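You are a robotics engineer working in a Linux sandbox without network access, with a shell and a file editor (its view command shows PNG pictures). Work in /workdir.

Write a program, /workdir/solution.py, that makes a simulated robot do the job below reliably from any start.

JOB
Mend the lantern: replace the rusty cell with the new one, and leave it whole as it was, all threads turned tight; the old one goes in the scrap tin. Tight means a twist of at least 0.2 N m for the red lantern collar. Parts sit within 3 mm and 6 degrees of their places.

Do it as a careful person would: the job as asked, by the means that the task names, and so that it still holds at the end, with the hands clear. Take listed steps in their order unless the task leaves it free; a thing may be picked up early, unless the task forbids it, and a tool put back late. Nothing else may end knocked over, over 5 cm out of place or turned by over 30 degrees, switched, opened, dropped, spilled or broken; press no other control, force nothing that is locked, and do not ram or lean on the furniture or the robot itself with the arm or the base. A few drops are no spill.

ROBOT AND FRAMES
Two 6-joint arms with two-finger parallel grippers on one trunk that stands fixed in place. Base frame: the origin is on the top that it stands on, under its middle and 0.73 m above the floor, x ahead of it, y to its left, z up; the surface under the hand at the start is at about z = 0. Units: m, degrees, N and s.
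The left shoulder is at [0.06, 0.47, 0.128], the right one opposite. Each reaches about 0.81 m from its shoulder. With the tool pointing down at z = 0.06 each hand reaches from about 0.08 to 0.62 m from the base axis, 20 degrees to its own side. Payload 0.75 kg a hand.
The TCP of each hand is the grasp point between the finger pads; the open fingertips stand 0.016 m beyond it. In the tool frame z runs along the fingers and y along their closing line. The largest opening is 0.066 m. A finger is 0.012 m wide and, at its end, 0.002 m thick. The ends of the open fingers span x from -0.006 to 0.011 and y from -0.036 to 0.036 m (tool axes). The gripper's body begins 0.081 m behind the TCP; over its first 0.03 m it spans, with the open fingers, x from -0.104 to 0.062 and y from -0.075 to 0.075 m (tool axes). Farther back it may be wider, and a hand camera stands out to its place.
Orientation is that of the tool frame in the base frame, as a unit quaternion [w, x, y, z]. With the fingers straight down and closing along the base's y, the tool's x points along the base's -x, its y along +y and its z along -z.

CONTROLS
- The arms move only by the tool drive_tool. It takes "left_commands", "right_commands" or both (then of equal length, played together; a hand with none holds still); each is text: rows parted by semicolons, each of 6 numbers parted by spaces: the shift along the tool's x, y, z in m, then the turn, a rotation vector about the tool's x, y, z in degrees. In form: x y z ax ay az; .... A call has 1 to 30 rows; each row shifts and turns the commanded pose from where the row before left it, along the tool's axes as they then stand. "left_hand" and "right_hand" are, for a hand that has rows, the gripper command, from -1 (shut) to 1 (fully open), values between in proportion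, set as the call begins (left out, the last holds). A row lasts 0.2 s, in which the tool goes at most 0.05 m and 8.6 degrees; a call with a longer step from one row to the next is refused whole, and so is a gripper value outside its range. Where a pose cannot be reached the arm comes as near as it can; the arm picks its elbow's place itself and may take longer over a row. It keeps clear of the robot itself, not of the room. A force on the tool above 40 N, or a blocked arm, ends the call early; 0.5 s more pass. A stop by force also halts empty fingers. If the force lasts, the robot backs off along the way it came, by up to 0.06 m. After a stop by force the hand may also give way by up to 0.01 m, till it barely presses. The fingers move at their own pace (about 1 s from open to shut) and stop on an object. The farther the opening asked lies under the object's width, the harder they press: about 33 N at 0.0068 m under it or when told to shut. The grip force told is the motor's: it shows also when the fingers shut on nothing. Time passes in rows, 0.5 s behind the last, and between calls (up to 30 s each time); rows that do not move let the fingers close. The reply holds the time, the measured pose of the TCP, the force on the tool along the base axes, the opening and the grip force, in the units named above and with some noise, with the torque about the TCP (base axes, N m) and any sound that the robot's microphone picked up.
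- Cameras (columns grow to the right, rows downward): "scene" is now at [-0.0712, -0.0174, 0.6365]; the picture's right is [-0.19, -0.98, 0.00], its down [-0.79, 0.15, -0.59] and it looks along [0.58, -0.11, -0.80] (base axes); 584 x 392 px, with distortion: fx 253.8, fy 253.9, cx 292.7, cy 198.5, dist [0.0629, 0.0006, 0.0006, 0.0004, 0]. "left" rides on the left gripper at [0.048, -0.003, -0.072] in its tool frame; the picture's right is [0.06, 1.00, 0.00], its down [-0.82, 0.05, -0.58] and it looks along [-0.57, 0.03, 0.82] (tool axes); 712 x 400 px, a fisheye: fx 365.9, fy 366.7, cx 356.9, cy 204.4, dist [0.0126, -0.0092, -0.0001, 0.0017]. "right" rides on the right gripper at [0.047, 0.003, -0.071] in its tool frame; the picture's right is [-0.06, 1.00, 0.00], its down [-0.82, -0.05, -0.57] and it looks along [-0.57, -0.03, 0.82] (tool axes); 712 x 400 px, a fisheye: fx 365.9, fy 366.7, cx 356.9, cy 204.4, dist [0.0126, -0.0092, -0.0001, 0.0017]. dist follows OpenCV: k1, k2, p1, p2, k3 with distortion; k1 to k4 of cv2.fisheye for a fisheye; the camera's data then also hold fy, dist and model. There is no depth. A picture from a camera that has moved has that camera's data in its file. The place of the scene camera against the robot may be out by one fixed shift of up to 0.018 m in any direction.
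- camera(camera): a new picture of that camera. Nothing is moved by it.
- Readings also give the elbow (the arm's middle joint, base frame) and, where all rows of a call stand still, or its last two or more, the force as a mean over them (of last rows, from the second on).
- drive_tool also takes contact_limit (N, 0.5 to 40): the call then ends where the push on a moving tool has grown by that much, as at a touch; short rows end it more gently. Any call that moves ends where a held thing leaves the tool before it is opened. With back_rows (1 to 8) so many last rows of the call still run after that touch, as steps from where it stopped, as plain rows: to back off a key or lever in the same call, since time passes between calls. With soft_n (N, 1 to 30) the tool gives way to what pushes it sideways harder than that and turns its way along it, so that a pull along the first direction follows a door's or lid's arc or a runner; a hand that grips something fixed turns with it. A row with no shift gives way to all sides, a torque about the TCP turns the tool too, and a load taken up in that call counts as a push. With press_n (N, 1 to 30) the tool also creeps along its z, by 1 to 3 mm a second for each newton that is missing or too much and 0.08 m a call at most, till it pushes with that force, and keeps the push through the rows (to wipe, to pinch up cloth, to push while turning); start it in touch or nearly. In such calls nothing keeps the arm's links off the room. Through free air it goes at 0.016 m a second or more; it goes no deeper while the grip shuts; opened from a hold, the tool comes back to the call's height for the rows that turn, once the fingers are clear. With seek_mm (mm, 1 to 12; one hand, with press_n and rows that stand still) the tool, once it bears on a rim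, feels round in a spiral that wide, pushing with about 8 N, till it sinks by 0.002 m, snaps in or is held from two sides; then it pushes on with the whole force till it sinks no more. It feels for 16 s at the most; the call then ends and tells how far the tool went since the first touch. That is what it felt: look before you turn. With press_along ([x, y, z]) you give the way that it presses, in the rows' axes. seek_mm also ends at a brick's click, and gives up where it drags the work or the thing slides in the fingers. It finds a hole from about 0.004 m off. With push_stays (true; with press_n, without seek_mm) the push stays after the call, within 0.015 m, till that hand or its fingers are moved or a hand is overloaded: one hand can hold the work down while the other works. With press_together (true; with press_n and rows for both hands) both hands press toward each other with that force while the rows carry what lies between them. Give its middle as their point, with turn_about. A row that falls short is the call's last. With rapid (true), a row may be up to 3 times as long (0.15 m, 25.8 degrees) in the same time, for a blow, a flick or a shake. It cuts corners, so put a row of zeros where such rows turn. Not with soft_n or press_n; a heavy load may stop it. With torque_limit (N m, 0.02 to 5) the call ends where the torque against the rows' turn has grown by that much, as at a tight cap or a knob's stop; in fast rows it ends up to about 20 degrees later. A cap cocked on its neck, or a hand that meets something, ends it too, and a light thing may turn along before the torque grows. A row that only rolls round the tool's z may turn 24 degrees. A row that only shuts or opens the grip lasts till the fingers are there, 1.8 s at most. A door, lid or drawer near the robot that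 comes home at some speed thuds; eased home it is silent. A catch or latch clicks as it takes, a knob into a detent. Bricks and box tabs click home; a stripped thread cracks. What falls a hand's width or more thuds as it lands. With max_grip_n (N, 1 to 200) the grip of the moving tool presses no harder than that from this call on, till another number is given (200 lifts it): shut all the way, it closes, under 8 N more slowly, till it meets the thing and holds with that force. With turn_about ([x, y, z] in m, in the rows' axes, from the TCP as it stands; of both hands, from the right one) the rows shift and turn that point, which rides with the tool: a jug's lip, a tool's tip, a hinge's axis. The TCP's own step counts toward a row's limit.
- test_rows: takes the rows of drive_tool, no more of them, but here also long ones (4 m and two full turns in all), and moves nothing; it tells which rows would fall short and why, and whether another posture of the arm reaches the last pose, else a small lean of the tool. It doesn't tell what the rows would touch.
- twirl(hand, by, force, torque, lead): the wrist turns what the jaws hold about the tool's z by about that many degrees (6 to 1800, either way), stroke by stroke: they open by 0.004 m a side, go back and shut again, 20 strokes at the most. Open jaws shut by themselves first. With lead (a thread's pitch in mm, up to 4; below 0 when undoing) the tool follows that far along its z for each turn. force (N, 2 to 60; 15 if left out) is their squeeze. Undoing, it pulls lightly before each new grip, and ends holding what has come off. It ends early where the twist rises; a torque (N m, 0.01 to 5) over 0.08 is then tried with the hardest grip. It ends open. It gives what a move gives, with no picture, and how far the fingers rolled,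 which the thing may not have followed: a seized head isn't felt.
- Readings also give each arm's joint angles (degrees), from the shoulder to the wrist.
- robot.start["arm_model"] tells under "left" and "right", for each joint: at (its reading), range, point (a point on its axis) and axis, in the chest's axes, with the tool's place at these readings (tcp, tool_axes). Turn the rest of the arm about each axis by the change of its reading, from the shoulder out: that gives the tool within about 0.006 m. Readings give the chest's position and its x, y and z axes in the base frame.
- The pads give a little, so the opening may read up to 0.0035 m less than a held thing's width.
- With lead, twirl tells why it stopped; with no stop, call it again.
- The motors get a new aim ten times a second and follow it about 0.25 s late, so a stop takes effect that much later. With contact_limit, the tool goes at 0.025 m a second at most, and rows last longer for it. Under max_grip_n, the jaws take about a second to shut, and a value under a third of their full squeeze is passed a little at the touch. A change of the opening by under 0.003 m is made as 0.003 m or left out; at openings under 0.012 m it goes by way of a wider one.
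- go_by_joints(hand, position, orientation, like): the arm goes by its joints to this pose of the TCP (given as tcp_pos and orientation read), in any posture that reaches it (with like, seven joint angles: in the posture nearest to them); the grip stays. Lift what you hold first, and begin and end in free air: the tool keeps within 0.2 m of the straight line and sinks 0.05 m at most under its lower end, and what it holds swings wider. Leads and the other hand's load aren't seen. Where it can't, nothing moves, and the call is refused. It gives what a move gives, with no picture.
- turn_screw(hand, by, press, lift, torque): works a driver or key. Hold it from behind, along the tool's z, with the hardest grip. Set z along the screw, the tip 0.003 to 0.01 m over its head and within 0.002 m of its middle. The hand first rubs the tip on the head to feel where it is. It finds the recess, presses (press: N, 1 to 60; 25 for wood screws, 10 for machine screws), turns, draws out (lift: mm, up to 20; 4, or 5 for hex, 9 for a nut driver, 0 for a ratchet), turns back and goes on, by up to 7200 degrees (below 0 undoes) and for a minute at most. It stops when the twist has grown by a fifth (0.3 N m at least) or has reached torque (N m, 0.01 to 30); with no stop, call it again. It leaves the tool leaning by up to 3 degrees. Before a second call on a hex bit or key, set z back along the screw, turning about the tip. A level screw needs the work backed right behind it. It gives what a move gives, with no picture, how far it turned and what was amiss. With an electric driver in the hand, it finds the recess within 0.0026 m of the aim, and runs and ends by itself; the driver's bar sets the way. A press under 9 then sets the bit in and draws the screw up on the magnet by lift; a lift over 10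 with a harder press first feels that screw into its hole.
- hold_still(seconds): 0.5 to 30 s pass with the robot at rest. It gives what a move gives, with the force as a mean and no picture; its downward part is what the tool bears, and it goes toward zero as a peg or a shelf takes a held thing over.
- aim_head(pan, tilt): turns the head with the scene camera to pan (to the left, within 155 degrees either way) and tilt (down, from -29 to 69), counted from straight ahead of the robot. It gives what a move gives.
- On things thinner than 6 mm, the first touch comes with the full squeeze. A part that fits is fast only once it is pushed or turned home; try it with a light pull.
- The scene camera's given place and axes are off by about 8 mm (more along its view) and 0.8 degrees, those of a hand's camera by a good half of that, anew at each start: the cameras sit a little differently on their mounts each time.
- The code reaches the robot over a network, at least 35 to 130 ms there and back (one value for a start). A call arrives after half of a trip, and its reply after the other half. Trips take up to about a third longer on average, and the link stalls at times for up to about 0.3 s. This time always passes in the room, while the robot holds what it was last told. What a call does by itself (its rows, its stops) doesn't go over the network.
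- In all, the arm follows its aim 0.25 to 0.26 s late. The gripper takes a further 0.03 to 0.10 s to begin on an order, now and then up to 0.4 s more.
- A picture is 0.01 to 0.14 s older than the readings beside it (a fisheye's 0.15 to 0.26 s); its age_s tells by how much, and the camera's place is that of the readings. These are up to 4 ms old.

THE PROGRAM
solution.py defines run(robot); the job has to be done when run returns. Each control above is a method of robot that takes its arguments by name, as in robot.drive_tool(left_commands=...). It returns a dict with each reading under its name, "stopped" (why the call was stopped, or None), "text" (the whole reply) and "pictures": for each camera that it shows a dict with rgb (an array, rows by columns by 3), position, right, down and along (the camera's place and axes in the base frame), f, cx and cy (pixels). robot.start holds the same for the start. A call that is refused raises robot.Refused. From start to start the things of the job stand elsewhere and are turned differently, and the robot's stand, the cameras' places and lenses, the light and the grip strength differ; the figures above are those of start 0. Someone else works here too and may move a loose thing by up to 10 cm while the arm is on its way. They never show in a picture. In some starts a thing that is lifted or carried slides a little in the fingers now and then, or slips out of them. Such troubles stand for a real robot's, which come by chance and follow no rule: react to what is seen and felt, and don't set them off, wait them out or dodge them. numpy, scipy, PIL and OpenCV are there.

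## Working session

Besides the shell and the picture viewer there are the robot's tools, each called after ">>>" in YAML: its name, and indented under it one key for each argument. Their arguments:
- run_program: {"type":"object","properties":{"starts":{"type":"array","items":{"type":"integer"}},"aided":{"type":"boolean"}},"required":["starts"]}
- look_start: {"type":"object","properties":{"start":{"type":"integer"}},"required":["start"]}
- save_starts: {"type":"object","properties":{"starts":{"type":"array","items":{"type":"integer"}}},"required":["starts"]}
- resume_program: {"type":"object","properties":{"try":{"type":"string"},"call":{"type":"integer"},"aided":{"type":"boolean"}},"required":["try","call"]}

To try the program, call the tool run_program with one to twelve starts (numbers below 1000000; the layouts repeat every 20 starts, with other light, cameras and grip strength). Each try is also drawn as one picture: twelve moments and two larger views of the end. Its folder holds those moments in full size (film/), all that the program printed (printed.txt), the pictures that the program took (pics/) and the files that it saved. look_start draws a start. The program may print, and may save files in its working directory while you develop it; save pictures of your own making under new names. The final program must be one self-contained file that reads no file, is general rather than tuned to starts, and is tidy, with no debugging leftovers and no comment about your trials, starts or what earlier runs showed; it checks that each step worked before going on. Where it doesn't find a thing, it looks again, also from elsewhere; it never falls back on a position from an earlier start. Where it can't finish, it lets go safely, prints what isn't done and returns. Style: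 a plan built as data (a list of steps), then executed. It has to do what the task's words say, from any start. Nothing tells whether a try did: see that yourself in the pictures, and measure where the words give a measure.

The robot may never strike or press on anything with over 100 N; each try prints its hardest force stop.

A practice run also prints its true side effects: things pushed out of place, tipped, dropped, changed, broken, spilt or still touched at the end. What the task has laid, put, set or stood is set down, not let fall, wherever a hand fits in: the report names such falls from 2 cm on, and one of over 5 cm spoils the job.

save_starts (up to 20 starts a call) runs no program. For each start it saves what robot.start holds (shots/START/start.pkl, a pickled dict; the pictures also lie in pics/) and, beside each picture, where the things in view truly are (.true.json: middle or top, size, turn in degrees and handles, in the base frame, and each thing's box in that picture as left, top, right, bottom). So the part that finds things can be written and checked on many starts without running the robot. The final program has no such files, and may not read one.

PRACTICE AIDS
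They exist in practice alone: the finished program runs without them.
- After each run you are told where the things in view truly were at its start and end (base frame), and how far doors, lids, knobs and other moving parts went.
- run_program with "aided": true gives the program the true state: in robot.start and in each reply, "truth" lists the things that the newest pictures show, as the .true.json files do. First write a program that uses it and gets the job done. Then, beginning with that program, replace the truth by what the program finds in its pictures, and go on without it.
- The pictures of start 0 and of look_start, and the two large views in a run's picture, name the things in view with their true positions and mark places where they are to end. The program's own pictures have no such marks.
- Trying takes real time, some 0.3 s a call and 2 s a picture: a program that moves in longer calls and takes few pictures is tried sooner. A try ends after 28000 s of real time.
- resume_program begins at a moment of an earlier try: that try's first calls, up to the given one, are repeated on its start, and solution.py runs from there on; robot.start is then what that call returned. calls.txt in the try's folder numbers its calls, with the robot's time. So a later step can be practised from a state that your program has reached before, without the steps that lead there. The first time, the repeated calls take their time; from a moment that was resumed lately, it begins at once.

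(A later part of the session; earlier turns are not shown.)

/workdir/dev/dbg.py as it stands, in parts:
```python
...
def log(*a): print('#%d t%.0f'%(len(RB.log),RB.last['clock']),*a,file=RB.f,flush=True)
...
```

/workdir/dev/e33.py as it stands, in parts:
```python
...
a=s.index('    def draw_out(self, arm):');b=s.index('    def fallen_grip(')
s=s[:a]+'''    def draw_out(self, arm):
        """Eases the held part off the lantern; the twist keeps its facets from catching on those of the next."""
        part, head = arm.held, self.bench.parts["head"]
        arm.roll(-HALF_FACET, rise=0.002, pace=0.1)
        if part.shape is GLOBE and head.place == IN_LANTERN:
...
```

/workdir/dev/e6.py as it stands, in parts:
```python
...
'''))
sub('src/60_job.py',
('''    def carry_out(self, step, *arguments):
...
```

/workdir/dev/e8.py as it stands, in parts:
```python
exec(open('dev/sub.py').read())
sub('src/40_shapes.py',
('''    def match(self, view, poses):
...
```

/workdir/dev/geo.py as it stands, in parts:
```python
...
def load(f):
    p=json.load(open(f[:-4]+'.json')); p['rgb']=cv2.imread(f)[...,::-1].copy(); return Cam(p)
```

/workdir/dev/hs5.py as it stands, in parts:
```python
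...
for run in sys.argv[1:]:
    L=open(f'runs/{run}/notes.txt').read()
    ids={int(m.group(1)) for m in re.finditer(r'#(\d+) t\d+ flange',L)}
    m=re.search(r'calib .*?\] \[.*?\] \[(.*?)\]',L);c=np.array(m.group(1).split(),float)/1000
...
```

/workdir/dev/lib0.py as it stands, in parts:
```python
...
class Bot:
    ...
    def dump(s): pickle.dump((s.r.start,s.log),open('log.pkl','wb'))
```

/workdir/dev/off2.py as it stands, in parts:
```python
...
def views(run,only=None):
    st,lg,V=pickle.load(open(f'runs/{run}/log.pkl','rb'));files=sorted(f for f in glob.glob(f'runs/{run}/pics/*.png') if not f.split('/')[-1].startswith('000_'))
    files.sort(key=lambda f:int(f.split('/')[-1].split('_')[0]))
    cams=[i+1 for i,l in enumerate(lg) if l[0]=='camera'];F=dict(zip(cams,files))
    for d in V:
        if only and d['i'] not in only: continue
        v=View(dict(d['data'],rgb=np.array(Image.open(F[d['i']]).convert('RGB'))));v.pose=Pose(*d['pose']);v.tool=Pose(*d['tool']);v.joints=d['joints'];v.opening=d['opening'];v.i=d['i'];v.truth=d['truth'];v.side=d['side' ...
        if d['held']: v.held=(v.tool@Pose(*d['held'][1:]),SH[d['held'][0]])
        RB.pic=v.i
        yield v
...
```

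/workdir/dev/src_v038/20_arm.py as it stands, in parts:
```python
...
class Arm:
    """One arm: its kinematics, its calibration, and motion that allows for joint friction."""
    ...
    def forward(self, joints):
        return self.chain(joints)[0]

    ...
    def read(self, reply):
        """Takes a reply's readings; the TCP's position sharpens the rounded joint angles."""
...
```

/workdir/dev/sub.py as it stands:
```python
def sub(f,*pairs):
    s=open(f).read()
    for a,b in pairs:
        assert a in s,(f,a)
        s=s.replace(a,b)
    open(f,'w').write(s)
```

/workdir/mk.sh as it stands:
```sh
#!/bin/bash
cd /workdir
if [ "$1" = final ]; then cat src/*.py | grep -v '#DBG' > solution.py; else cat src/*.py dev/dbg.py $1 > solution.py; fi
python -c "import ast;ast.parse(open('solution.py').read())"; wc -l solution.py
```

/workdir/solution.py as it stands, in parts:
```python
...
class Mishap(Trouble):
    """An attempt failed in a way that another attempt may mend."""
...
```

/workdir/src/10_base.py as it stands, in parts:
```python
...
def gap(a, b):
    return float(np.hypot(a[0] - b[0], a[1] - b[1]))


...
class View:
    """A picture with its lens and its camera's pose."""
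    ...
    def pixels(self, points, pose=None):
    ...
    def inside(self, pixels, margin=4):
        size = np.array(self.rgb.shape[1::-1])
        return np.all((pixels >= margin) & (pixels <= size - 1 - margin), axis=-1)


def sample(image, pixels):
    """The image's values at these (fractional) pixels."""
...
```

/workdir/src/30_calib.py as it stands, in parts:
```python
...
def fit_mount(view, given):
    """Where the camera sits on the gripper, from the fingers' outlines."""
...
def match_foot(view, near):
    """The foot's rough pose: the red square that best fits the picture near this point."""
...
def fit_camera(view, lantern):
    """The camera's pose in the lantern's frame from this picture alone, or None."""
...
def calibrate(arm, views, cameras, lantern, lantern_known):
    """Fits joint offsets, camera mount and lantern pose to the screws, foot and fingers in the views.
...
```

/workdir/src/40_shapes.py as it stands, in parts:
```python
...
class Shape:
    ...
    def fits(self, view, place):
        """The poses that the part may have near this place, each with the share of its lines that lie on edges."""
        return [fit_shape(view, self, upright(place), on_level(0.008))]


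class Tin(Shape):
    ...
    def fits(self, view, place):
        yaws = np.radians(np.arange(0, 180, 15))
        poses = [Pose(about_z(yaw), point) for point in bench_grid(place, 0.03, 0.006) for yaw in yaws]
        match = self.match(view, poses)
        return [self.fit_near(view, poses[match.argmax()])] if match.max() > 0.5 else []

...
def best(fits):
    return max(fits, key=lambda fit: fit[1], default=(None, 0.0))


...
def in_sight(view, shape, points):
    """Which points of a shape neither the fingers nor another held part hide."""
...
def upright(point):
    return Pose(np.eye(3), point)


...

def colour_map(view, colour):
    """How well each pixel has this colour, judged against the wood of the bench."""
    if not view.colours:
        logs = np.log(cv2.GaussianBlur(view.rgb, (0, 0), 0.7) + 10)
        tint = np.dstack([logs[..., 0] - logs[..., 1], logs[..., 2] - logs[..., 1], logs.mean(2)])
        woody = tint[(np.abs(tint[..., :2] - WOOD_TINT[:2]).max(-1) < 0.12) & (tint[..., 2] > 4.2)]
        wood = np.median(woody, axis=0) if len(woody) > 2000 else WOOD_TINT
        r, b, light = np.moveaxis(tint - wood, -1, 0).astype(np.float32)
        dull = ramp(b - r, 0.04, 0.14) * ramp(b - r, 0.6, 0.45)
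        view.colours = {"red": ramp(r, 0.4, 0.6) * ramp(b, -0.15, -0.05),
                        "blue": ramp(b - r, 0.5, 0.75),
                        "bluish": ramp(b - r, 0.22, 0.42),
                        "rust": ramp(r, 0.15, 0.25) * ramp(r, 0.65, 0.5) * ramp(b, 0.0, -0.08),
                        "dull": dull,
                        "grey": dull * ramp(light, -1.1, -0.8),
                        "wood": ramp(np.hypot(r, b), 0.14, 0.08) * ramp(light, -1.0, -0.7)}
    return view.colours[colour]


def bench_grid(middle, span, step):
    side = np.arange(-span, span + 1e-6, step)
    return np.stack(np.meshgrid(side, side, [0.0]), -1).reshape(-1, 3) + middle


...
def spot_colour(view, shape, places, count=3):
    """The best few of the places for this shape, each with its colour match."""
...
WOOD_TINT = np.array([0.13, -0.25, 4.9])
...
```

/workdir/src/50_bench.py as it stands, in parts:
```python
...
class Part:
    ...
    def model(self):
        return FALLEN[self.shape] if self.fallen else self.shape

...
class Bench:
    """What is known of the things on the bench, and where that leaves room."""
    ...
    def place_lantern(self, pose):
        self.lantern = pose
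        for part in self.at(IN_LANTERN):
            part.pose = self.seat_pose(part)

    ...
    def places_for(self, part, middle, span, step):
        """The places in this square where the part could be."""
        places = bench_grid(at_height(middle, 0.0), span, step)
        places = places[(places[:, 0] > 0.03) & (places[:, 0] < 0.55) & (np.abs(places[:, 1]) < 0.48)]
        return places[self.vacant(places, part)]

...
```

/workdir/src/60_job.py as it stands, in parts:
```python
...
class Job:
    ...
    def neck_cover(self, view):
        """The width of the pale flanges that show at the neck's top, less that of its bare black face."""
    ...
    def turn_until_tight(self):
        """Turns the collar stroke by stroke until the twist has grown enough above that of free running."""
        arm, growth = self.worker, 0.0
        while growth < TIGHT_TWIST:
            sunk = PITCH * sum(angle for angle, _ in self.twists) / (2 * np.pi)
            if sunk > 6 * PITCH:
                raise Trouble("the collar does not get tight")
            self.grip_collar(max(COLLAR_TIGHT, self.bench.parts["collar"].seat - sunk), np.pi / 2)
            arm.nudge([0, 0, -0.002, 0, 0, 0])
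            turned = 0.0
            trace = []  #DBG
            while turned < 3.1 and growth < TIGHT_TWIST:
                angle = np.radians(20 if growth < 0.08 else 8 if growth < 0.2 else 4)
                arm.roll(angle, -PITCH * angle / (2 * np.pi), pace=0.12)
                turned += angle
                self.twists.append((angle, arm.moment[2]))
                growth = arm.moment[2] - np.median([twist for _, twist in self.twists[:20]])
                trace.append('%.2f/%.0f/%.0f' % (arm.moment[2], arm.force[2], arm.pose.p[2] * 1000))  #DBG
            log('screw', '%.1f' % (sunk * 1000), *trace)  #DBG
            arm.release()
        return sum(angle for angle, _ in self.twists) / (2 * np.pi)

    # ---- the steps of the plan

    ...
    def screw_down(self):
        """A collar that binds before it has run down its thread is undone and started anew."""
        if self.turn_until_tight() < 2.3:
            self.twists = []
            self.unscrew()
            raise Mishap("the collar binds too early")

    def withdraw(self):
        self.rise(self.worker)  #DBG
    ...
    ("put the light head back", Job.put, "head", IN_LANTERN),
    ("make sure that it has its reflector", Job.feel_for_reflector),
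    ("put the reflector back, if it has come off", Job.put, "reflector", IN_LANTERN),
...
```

View /workdir/dev/m.png

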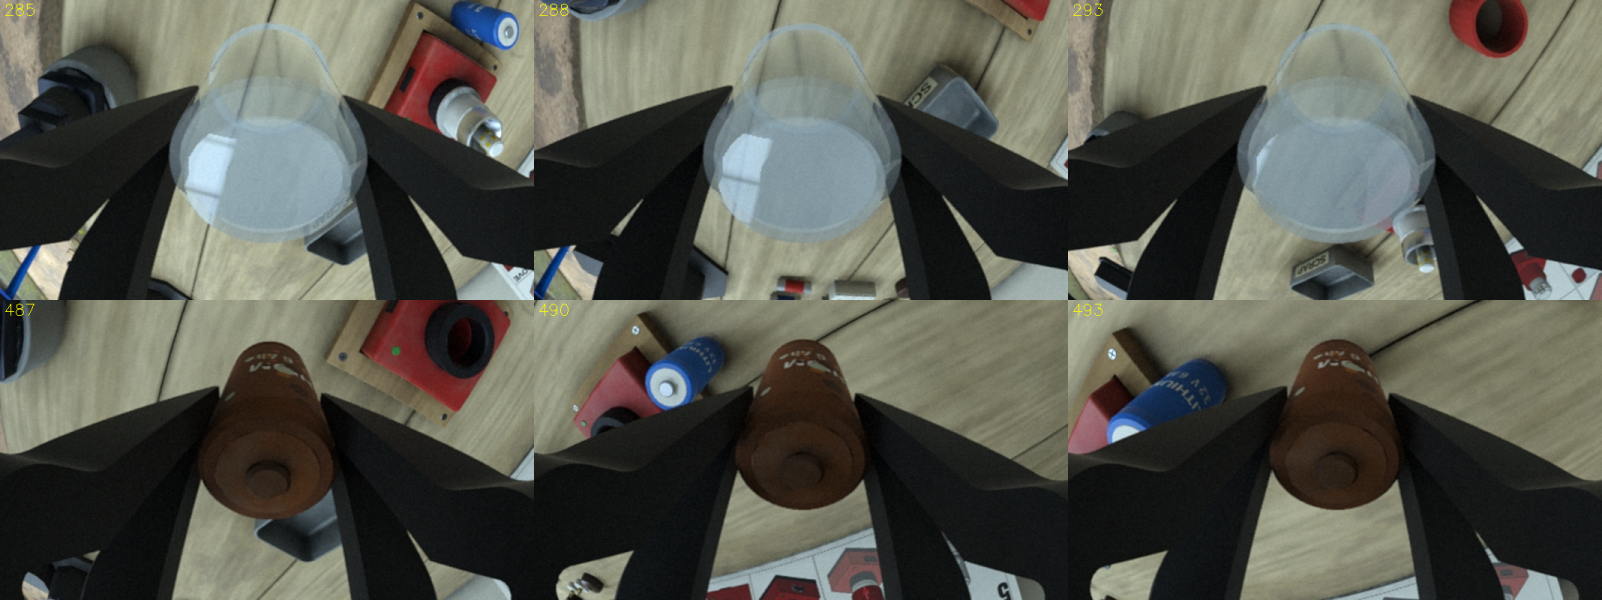

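```bash
cd /workdir && cat > dev/b1.py <<'EOF'
exec(open('dev/off2.py').read())
out=[]
for i in (285,288,293,484+3,490,483):
    f='runs/039_start134/pics/%d_left'%i
    v=View(dict(json.load(open(f+'.json')),rgb=np.array(Image.open(f+'.png').convert('RGB'))))
    d=colour_map(v,'dull')
    logs = np.log(cv2.GaussianBlur(v.rgb, (0, 0), 0.7) + 10)
    tint = np.dstack([logs[..., 0] - logs[..., 1], logs[..., 2] - logs[..., 1], logs.mean(2)])
    woody = tint[(np.abs(tint[..., :2] - WOOD_TINT[:2]).max(-1) < 0.12) & (tint[..., 2] > 4.2)]
    print(i,len(woody),np.median(woody,axis=0), tint[20:60,200:260].mean((0,1)), tint[20:60,440:480].mean((0,1)))
    out.append(np.hstack([v.rgb[...,::-1],np.dstack([d,colour_map(v,'blue'),colour_map(v,'red')])*255]))
im=np.vstack([np.hstack(out[i:i+2]) for i in (0,2,4)]).astype(np.uint8)
cv2.imwrite('dev/m.png',cv2.resize(im,None,fx=.55,fy=.55,interpolation=cv2.INTER_AREA))
EOF
python dev/b1.py; cat runs/03[6-8]_*/notes.txt | grep 'bare?' | awk '{print int($NF/3)*3}' | sort -n | uniq -c
```

```text
285 11053 [ 0.058 -0.225  4.642] [-0.011 -0.165  5.053] [-0.017 -0.15   5.131]
288 10252 [ 0.022 -0.196  4.67 ] [-0.008 -0.168  5.01 ] [-0.012 -0.157  5.01 ]
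293 9167 [ 0.017 -0.163  4.827] [-0.007 -0.169  4.998] [ 0.001 -0.155  5.019]
487 12972 [ 0.069 -0.239  4.677] [-0.02  -0.145  4.991] [ 0.061 -0.246  4.588]
490 16791 [ 0.017 -0.185  4.74 ] [-0.059 -0.07   4.595] [-0.006 -0.17   4.914]
483 17186 [ 0.017 -0.187  4.834] [-0.016 -0.13   4.85 ] [-0.004 -0.173  4.969]
     90 0
      2 138
      1 141
      3 168
```

View /workdir/dev/m.png

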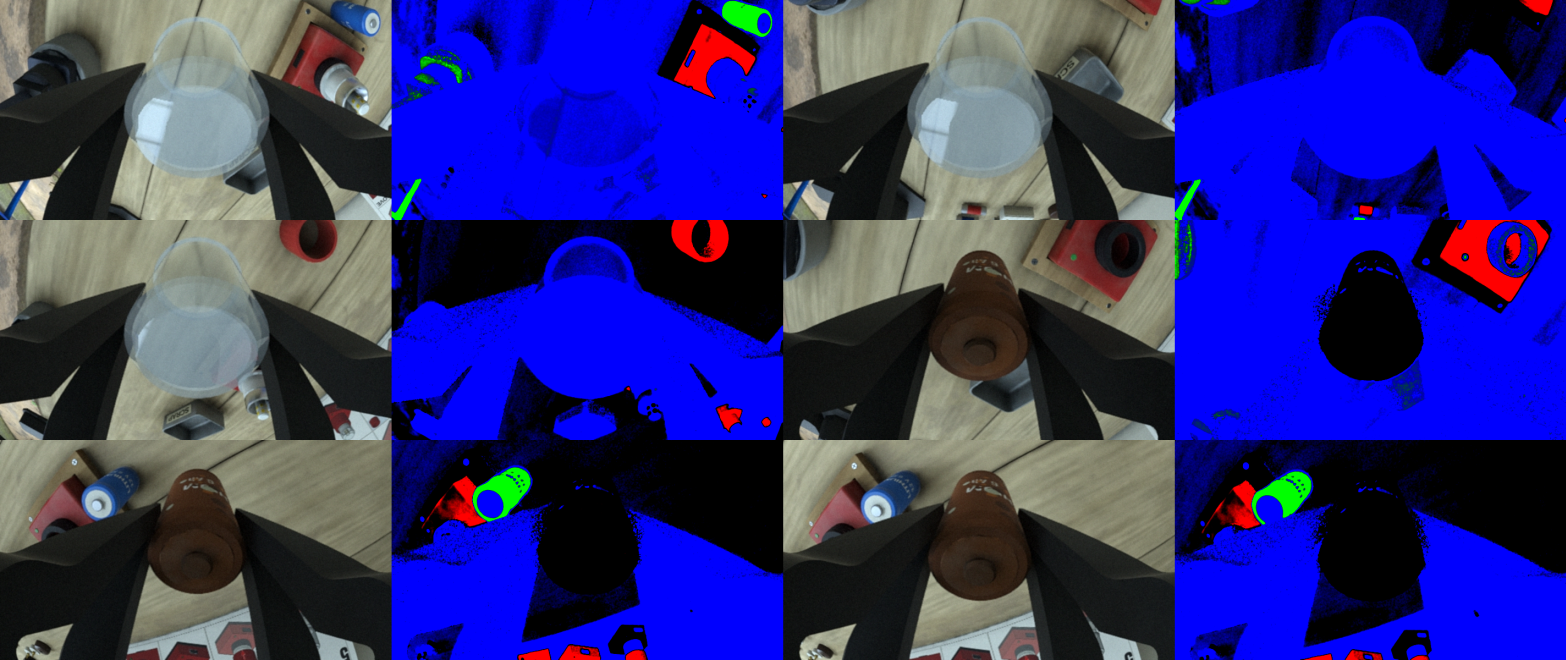

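```bash
cd /workdir && ls shots | wc -l && ls runs | wc -l && cat > dev/b2.py <<'EOF'
exec(open('dev/off2.py').read())
def load(f): return View(dict(json.load(open(f[:-4]+'.json')),rgb=np.array(Image.open(f).convert('RGB'))))
def tints(v):
    logs = np.log(cv2.GaussianBlur(v.rgb, (0, 0), 0.7) + 10)
    return np.dstack([logs[..., 0] - logs[..., 1], logs[..., 2] - logs[..., 1], logs.mean(2)])
def old(t,c=WOOD_TINT):
    w = t[(np.abs(t[..., :2] - c[:2]).max(-1) < 0.12) & (t[..., 2] > 4.2)]
    return np.median(w, axis=0) if len(w) > 2000 else c
def geo(v,t):
    px=v.pixels(bench_grid([0.25,0,0],0.25,0.01));s=sample(t.astype(np.float32),px[v.inside(px)]);s=s[s[:,2]>4.2]
    return np.median(s,axis=0) if len(s)>30 else WOOD_TINT
if __name__=='__main__':
    R={}
    for d in sorted(glob.glob('runs/0[23]*_start*')):
        s=int(d.split('start')[1])
        for cam in ('scene','left','right'):
            fs=[f for f in sorted(glob.glob(d+'/pics/*_%s.png'%cam)) if '/000_' not in f]
            if not fs or (s,cam) in R: continue
            v=load(fs[0]);t=tints(v);g=geo(v,t);R[s,cam]=np.r_[old(t,g),old(t)]
    pickle.dump(R,open('/tmp/casts.pkl','wb'))
    for cam in ('scene','left','right'):
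        A=np.array([x for (s,c),x in R.items() if c==cam]);print(cam,len(A));print(np.percentile(A[:,:3],[0,5,25,50,75,95,100],axis=0).T)
    for k,x in R.items():
        if abs(x[:2]-x[3:5]).max()>.015: print(k,x)
EOF
python dev/b2.py
```

```text
20
148
scene 47
[[ 0.066  0.082  0.108  0.122  0.136  0.163  0.18 ]
 [-0.281 -0.264 -0.25  -0.241 -0.229 -0.215 -0.182]
 [ 4.708  4.786  4.874  4.936  4.981  5.085  5.196]]
left 47
[[-0.008  0.069  0.095  0.126  0.141  0.16   0.196]
 [-0.292 -0.268 -0.253 -0.238 -0.221 -0.197 -0.158]
 [ 4.726  4.827  4.923  4.98   5.041  5.099  5.185]]
right 42
[[ 0.073  0.099  0.116  0.128  0.144  0.163  0.182]
 [-0.313 -0.274 -0.259 -0.253 -0.245 -0.227 -0.204]
 [ 4.795  4.832  4.897  4.946  4.995  5.042  5.101]]
(134, 'left') [-0.008 -0.158  4.938  0.026 -0.205  4.72 ]
```

```bash
cd /workdir && cat > dev/e9.py <<'EOF'
exec(open('dev/sub.py').read())
sub('src/40_shapes.py',
('''def colour_map(view, colour):
    """How well each pixel has this colour, judged against the wood of the bench."""
''','''def wood_tint(view, tint):
    """The tint of the bench under this camera's colour cast: roughly from where the bench is, then from all alike."""
    places = bench_grid([0.25, 0, 0], 0.25, 0.01)
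    pixels, wood = view.pixels(places), WOOD_TINT
    bench = sample(tint, pixels[view.inside(pixels) & in_sight(view, None, places)])
    for tints, spread, enough in ((bench, 0.25, 30), (tint.reshape(-1, 3), 0.12, 2000)):
        woody = tints[(np.abs(tints[:, :2] - wood[:2]).max(1) < spread) & (tints[:, 2] > 4.2)]
        wood = np.median(woody, axis=0) if len(woody) > enough else wood
    return wood


def colour_map(view, colour):
    """How well each pixel has this colour, judged against the wood of the bench."""
'''),
('''        woody = tint[(np.abs(tint[..., :2] - WOOD_TINT[:2]).max(-1) < 0.12) & (tint[..., 2] > 4.2)]
        wood = np.median(woody, axis=0) if len(woody) > 2000 else WOOD_TINT
        r, b, light = np.moveaxis(tint - wood, -1, 0).astype(np.float32)
''','''        r, b, light = np.moveaxis(tint - wood_tint(view, tint), -1, 0).astype(np.float32)
'''))
EOF
python dev/e9.py && cat > dev/b3.py <<'EOF'
__name__='x';exec(open('dev/b2.py').read())
for run in sys.argv[1:]:
    D=[];W=[]
    if run.startswith('039'): vs=(load(f) for f in sorted(glob.glob('runs/%s/pics/*.png'%run)) if '/000_' not in f and 'left' in f)
    else: vs=views(run)
    for v in vs:
        t=tints(v);a,b=old(t),wood_tint(v,t);D.append(b-a);W.append(np.r_[a[:2],b[:2],getattr(v,'side','left')=='left'])
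    D=np.array(D);W=np.array(W);W=W[W[:,4]==(W[:,4].mean()>.5)]
    print(run,len(D),'max diff',abs(D).max(0),'n>.01',(abs(D[:,:2]).max(1)>.01).sum(),'range old/new',np.ptp(W[:,:4],axis=0))
EOF
python dev/b3.py 039_start134 $(ls runs | grep -E '^03[68]')
```

```text
039_start134 83 max diff [0.082 0.094 0.612] n>.01 83 range old/new [0.055 0.083 0.019 0.031]
036_start101 75 max diff [0.002 0.003 0.011] n>.01 0 range old/new [0.013 0.021 0.013 0.022]
036_start102 74 max diff [0.001 0.001 0.009] n>.01 0 range old/new [0.016 0.026 0.016 0.027]
036_start114 74 max diff [0.001 0.001 0.005] n>.01 0 range old/new [0.012 0.019 0.012 0.02 ]
036_start81 74 max diff [0.001 0.002 0.016] n>.01 0 range old/new [0.013 0.019 0.013 0.02 ]
036_start94 74 max diff [0.001 0.002 0.018] n>.01 0 range old/new [0.012 0.02  0.012 0.021]
036_start97 82 max diff [0.002 0.004 0.019] n>.01 0 range old/new [0.015 0.031 0.015 0.032]
038_start123 86 max diff [0.002 0.003 0.027] n>.01 0 range old/new [0.022 0.036 0.022 0.036]
038_start124 88 max diff [0.002 0.003 0.009] n>.01 0 range old/new [0.013 0.032 0.013 0.032]
038_start125 108 max diff [0.002 0.004 0.015] n>.01 0 range old/new [0.018 0.042 0.017 0.042]
038_start126 80 max diff [0.002 0.003 0.008] n>.01 0 range old/new [0.015 0.032 0.016 0.035]
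038_start127 77 max diff [0.003 0.007 0.006] n>.01 0 range old/new [0.012 0.025 0.012 0.025]
038_start128 98 max diff [0.003 0.006 0.025] n>.01 0 range old/new [0.021 0.044 0.022 0.045]
038_start129 96 max diff [0.001 0.001 0.011] n>.01 0 range old/new [0.013 0.024 0.013 0.025]
038_start130 73 max diff [0.002 0.004 0.008] n>.01 0 range old/new [0.015 0.027 0.016 0.028]
```

```bash
cd /workdir && cat > dev/b4.py <<'EOF'
__name__='x';exec(open('dev/b2.py').read())
import re
run=sys.argv[1]
st,lg,V=pickle.load(open(f'runs/{run}/log.pkl','rb'))
st['pictures']={c:dict(json.load(open(f'runs/{run}/pics/000_{c}.json')),rgb=np.zeros((4,4,3))) for c in('left','right','scene')}
class Rb: start=st
VS=list(views(run));side=VS[0].side
L=open(f'runs/{run}/notes.txt').read()
n=int(re.search(r'#(\d+) t\d+ calib',L)[1]);sv=[v for v in VS if v.i<=n]
lant=np.array(re.search(r'calib.*\[(.*?)\] \[[^\]]*\]\n',L)[1].split(),float)/1e3
base=wood_tint(sv[0],tints(sv[0]))
def cast(v,w):
    d=np.array(w)-base;g=np.exp(np.array([d[0],0,d[1]])-(d[0]+d[1])/3+d[2])**1.08
    u=copy(v);u.rgb=np.clip(v.rgb*g,0,255).astype(np.float32).round();u.tensors={};u.colours={};return u
rec=[(int(i),nm,np.array(p.split(),float)/1e3) for i,nm,p in re.findall(r'#(\d+) t\d+ recognise ([a-z ]+) \(array\(\[(.*?)\]\)',L.replace(',',' '))]
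fl=[int(i) for i in re.findall(r'#(\d+) t\d+ flange',L)]
byi={v.i:v for v in VS}
for w in [base,(-.04,-.14,4.95),(.29,-.36,4.95),(-.02,-.34,4.95),(.27,-.14,4.95),(.12,-.24,4.55),(.12,-.24,5.35),(0,-.16,4.6),(.25,-.33,5.3)]:
    arm=Arm(Rb,side);vs=[];cs=[];mount=None;la=upright(lant*[1,1,0]+[.01,0,0])
    for v0 in sv:
        v=cast(v0,w);v.tool=arm.forward(v.joints);v.pose=v.tool@arm.mount
        if mount is None:
            mount=fit_mount(v,arm.given_mount);arm.mount=mount or arm.mount;v.pose=v.tool@arm.mount
        if not vs: la=match_foot(v,la.p) or la
        c=fit_camera(v,la)
        if c is not None: vs.append(v);cs.append(c)
    out=calibrate(arm,vs,cs,la,False) if len(vs)>3 else (la,0,9)
    B=Bench();B.place_lantern(upright(lant*[1,1,0]));S=[]
    for i,nm,p in rec:
        v=cast(byi[i],w);part=B.parts[nm]
        spots=spot_colour(v,part.model,B.places_for(part,p+[.05,.03,0],0.14,0.004),4)
        pose,s=best(f for pl,_ in spots for f in part.model.fits(v,pl));S.append('%s %.2f%s'%(nm[:3],s,'' if pose and gap(pose.p,p)<.004 else '!'))
    J=Job.__new__(Job);J.bench=B;RB.f=open('/dev/null','w')
    print(np.round(w,2),mount is not None,len(vs),out[1],'%.2f'%out[2],mm(out[0].p-lant)[:2],*S,mm([J.neck_cover(cast(byi[i],w)) for i in fl]),flush=True)
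EOF
(python dev/b4.py 036_start101 > /tmp/a.txt 2>&1 & python dev/b4.py 036_start114 > /tmp/b.txt 2>&1; wait); cat /tmp/a.txt /tmp/b.txt
```

```text
Traceback (most recent call last):
  File "/workdir/dev/b4.py", line 31, in <module>
    spots=spot_colour(v,part.model,B.places_for(part,p+[.05,.03,0],0.14,0.004),4)
                                   ~~~~~~~~~~~~^^^^^^^^^^^^^^^^^^^^^^^^^^^^^^^
  File "<string>", line 1371, in places_for
  File "<string>", line 1380, in vacant
  File "<string>", line 1149, in middle
  File "<string>", line 647, in middle
AttributeError: 'NoneType' object has no attribute 'apply'
Traceback (most recent call last):
  File "/workdir/dev/b4.py", line 31, in <module>
    spots=spot_colour(v,part.model,B.places_for(part,p+[.05,.03,0],0.14,0.004),4)
                                   ~~~~~~~~~~~~^^^^^^^^^^^^^^^^^^^^^^^^^^^^^^^
  File "<string>", line 1371, in places_for
  File "<string>", line 1380, in vacant
  File "<string>", line 1149, in middle
  File "<string>", line 647, in middle
AttributeError: 'NoneType' object has no attribute 'apply'
```

```bash
cd /workdir && sed -i 's/^    B=Bench();B.place_lantern(upright(lant\*\[1,1,0\]));S=\[\]/&;B.tin.pose=upright([p for _,n,p in rec if n=="tin"][0])/' dev/b4.py && (python dev/b4.py 036_start101 > /tmp/a.txt 2>&1 & python dev/b4.py 036_start114 > /tmp/b.txt 2>&1; wait); cat /tmp/a.txt /tmp/b.txt
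```

```text
[ 0.09 -0.21  4.96] True 10 27 0.24 [0. 0.] new 0.96 tin 0.75 rus 0.94 rus 0.89 new 0.93 hea 0.70 glo 0.73 col 0.99 [ 5.6  2.3  9.7 10.6]
[-0.04 -0.14  4.95] True 6 18 0.32 [-0.1  0.1] new 0.96 tin 0.75 rus 0.94 rus 0.89 new 0.93 hea 0.67 glo 0.75 col 0.97 [ 5.1  2.1  9.3 10.3]
[ 0.29 -0.36  4.95] True 12 33 0.26 [ 0.2 -0.2] new 0.96 tin 0.75 rus 0.95 rus 0.89 new 0.92 hea 0.69 glo 0.74 col 1.00 [ 6.1  2.6 10.3 10.9]
[-0.02 -0.34  4.95] True 8 22 0.25 [0. 0.] new 0.95 tin 0.75 rus 0.95 rus 0.89 new 0.93 hea 0.68 glo 0.72 col 0.98 [ 5.4  2.3  9.6 10.5]
[ 0.27 -0.14  4.95] True 12 33 0.24 [ 0.2 -0.2] new 0.96 tin 0.75 rus 0.95 rus 0.89 new 0.93 hea 0.70 glo 0.72 col 0.99 [ 5.8  2.4 10.  10.8]
[ 0.12 -0.24  4.55] True 10 27 0.24 [0. 0.] new 0.96 tin 0.75 rus 0.95 rus 0.89 new 0.91 hea 0.70 glo 0.72 col 1.00 [ 5.7  2.3  9.8 10.7]
[ 0.12 -0.24  5.35] True 12 33 0.24 [ 0.3 -0.2] new 0.95 tin 0.72 rus 0.94 rus 0.89 new 0.93 hea 0.67 glo 0.72 col 0.99 [ 5.5  2.4  9.7 10.6]
[ 0.   -0.16  4.6 ] True 6 17 0.36 [-0.1  0. ] new 0.96 tin 0.75 rus 0.95 rus 0.89 new 0.93 hea 0.69 glo 0.74 col 0.98 [ 5.3  2.1  9.3 10.4]
[ 0.25 -0.33  5.3 ] True 12 33 0.24 [ 0.4 -0.3] new 0.93 tin 0.63 rus 0.94 rus 0.89 new 0.93 hea 0.64 glo 0.71 col 1.00 [ 5.1  2.5 10.1 10.8]
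[ 0.14 -0.25  4.87] True 11 30 0.32 [-0. -0.] new 0.90 tin 0.75 rus 0.88 rus 0.85 new 0.89 hea 0.71 glo 0.65 col 0.85 [ 4.9  9.6 11. ]
[-0.04 -0.14  4.95] True 7 18 0.31 [ 0.2 -0.1] new 0.89 tin 0.73 rus 0.88 rus 0.84 new 0.90 hea 0.69 glo 0.68 col 0.86 [ 4.5  9.3 10.7]
[ 0.29 -0.36  4.95] True 12 34 0.32 [ 0.  -0.2] new 0.90 tin 0.75 rus 0.86 rus 0.85 new 0.89 hea 0.69 glo 0.63 col 0.84 [ 5.2  9.7 11.2]
[-0.02 -0.34  4.95] True 8 22 0.29 [ 0.2 -0.3] new 0.89 tin 0.75 rus 0.88 rus 0.85 new 0.90 hea 0.69 glo 0.66 col 0.86 [ 4.7  9.5 10.8]
[ 0.27 -0.14  4.95] True 12 34 0.31 [ 0.2 -0.2] new 0.88 tin 0.75 rus 0.88 rus 0.85 new 0.90 hea 0.71 glo 0.67 col 0.84 [ 5.   9.7 11.1]
[ 0.12 -0.24  4.55] True 9 24 0.28 [ 0.2 -0.3] new 0.89 tin 0.75 rus 0.88 rus 0.85 new 0.89 hea 0.68 glo 0.67 col 0.85 [ 4.9  9.5 11. ]
[ 0.12 -0.24  5.35] True 10 27 0.27 [ 0.4 -0.5] new 0.89 tin 0.73 rus 0.86 rus 0.85 new 0.89 hea 0.61 glo 0.53 col 0.86 [ 3.7  7.9 11. ]
[ 0.   -0.16  4.6 ] True 6 14 0.30 [0.1 0.3] new 0.91 tin 0.74 rus 0.88 rus 0.85 new 0.90 hea 0.70 glo 0.69 col 0.86 [ 4.6  9.4 10.7]
[ 0.25 -0.33  5.3 ] True 11 31 0.27 [ 0.4 -0.5] new 0.91 tin 0.67 rus 0.86 rus 0.85 new 0.89 hea 0.32! glo 0.26! col 0.84 [2.8 4.6 7.3]
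```

```bash
cd /workdir && cat runs/0[23]*/notes.txt | grep ' calib ' | awk '{print $5}' | sort -n | uniq -c | tr '\n' ';'; echo; grep -H ' calib ' runs/0[23]*/notes.txt | awk '$5<8{print $1,$4,$5,$6,$7}' | sort -u -k1,1 | tail -20
```

```text
      7 8;      2 9;      3 10;     44 11;    107 12;
```

```bash
cd /workdir && cat > dev/e10.py <<'EOF'
exec(open('dev/sub.py').read())
sub('src/60_job.py',
('''        """Turns the collar stroke by stroke until the twist has grown enough above that of free running."""''',
 '''        """Turns the collar until the twist has grown enough above that of free running; returns turns and growth."""'''),
('''        return sum(angle for angle, _ in self.twists) / (2 * np.pi)

''','''        return sum(angle for angle, _ in self.twists) / (2 * np.pi), growth

'''),
('''        if self.turn_until_tight() < 2.3:
''','''        turns, twist = self.turn_until_tight()
        if turns < 2.3:
'''),
('''            raise Mishap("the collar binds too early")
''','''            raise Mishap("the collar binds too early")
        print(f"The collar is tight after {turns:.1f} turns, with a twist of {twist:.2f} N m.")
'''),
('"make sure that it has its reflector"','"make sure of its reflector, if it has had a fall"'))
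EOF
python dev/e10.py && ./mk.sh final && awk 'length>120' solution.py; grep -n "turn_until_tight" solution.py
```

```text
2078 solution.py
1909:    def turn_until_tight(self):
1990:        turns, twist = self.turn_until_tight()
```

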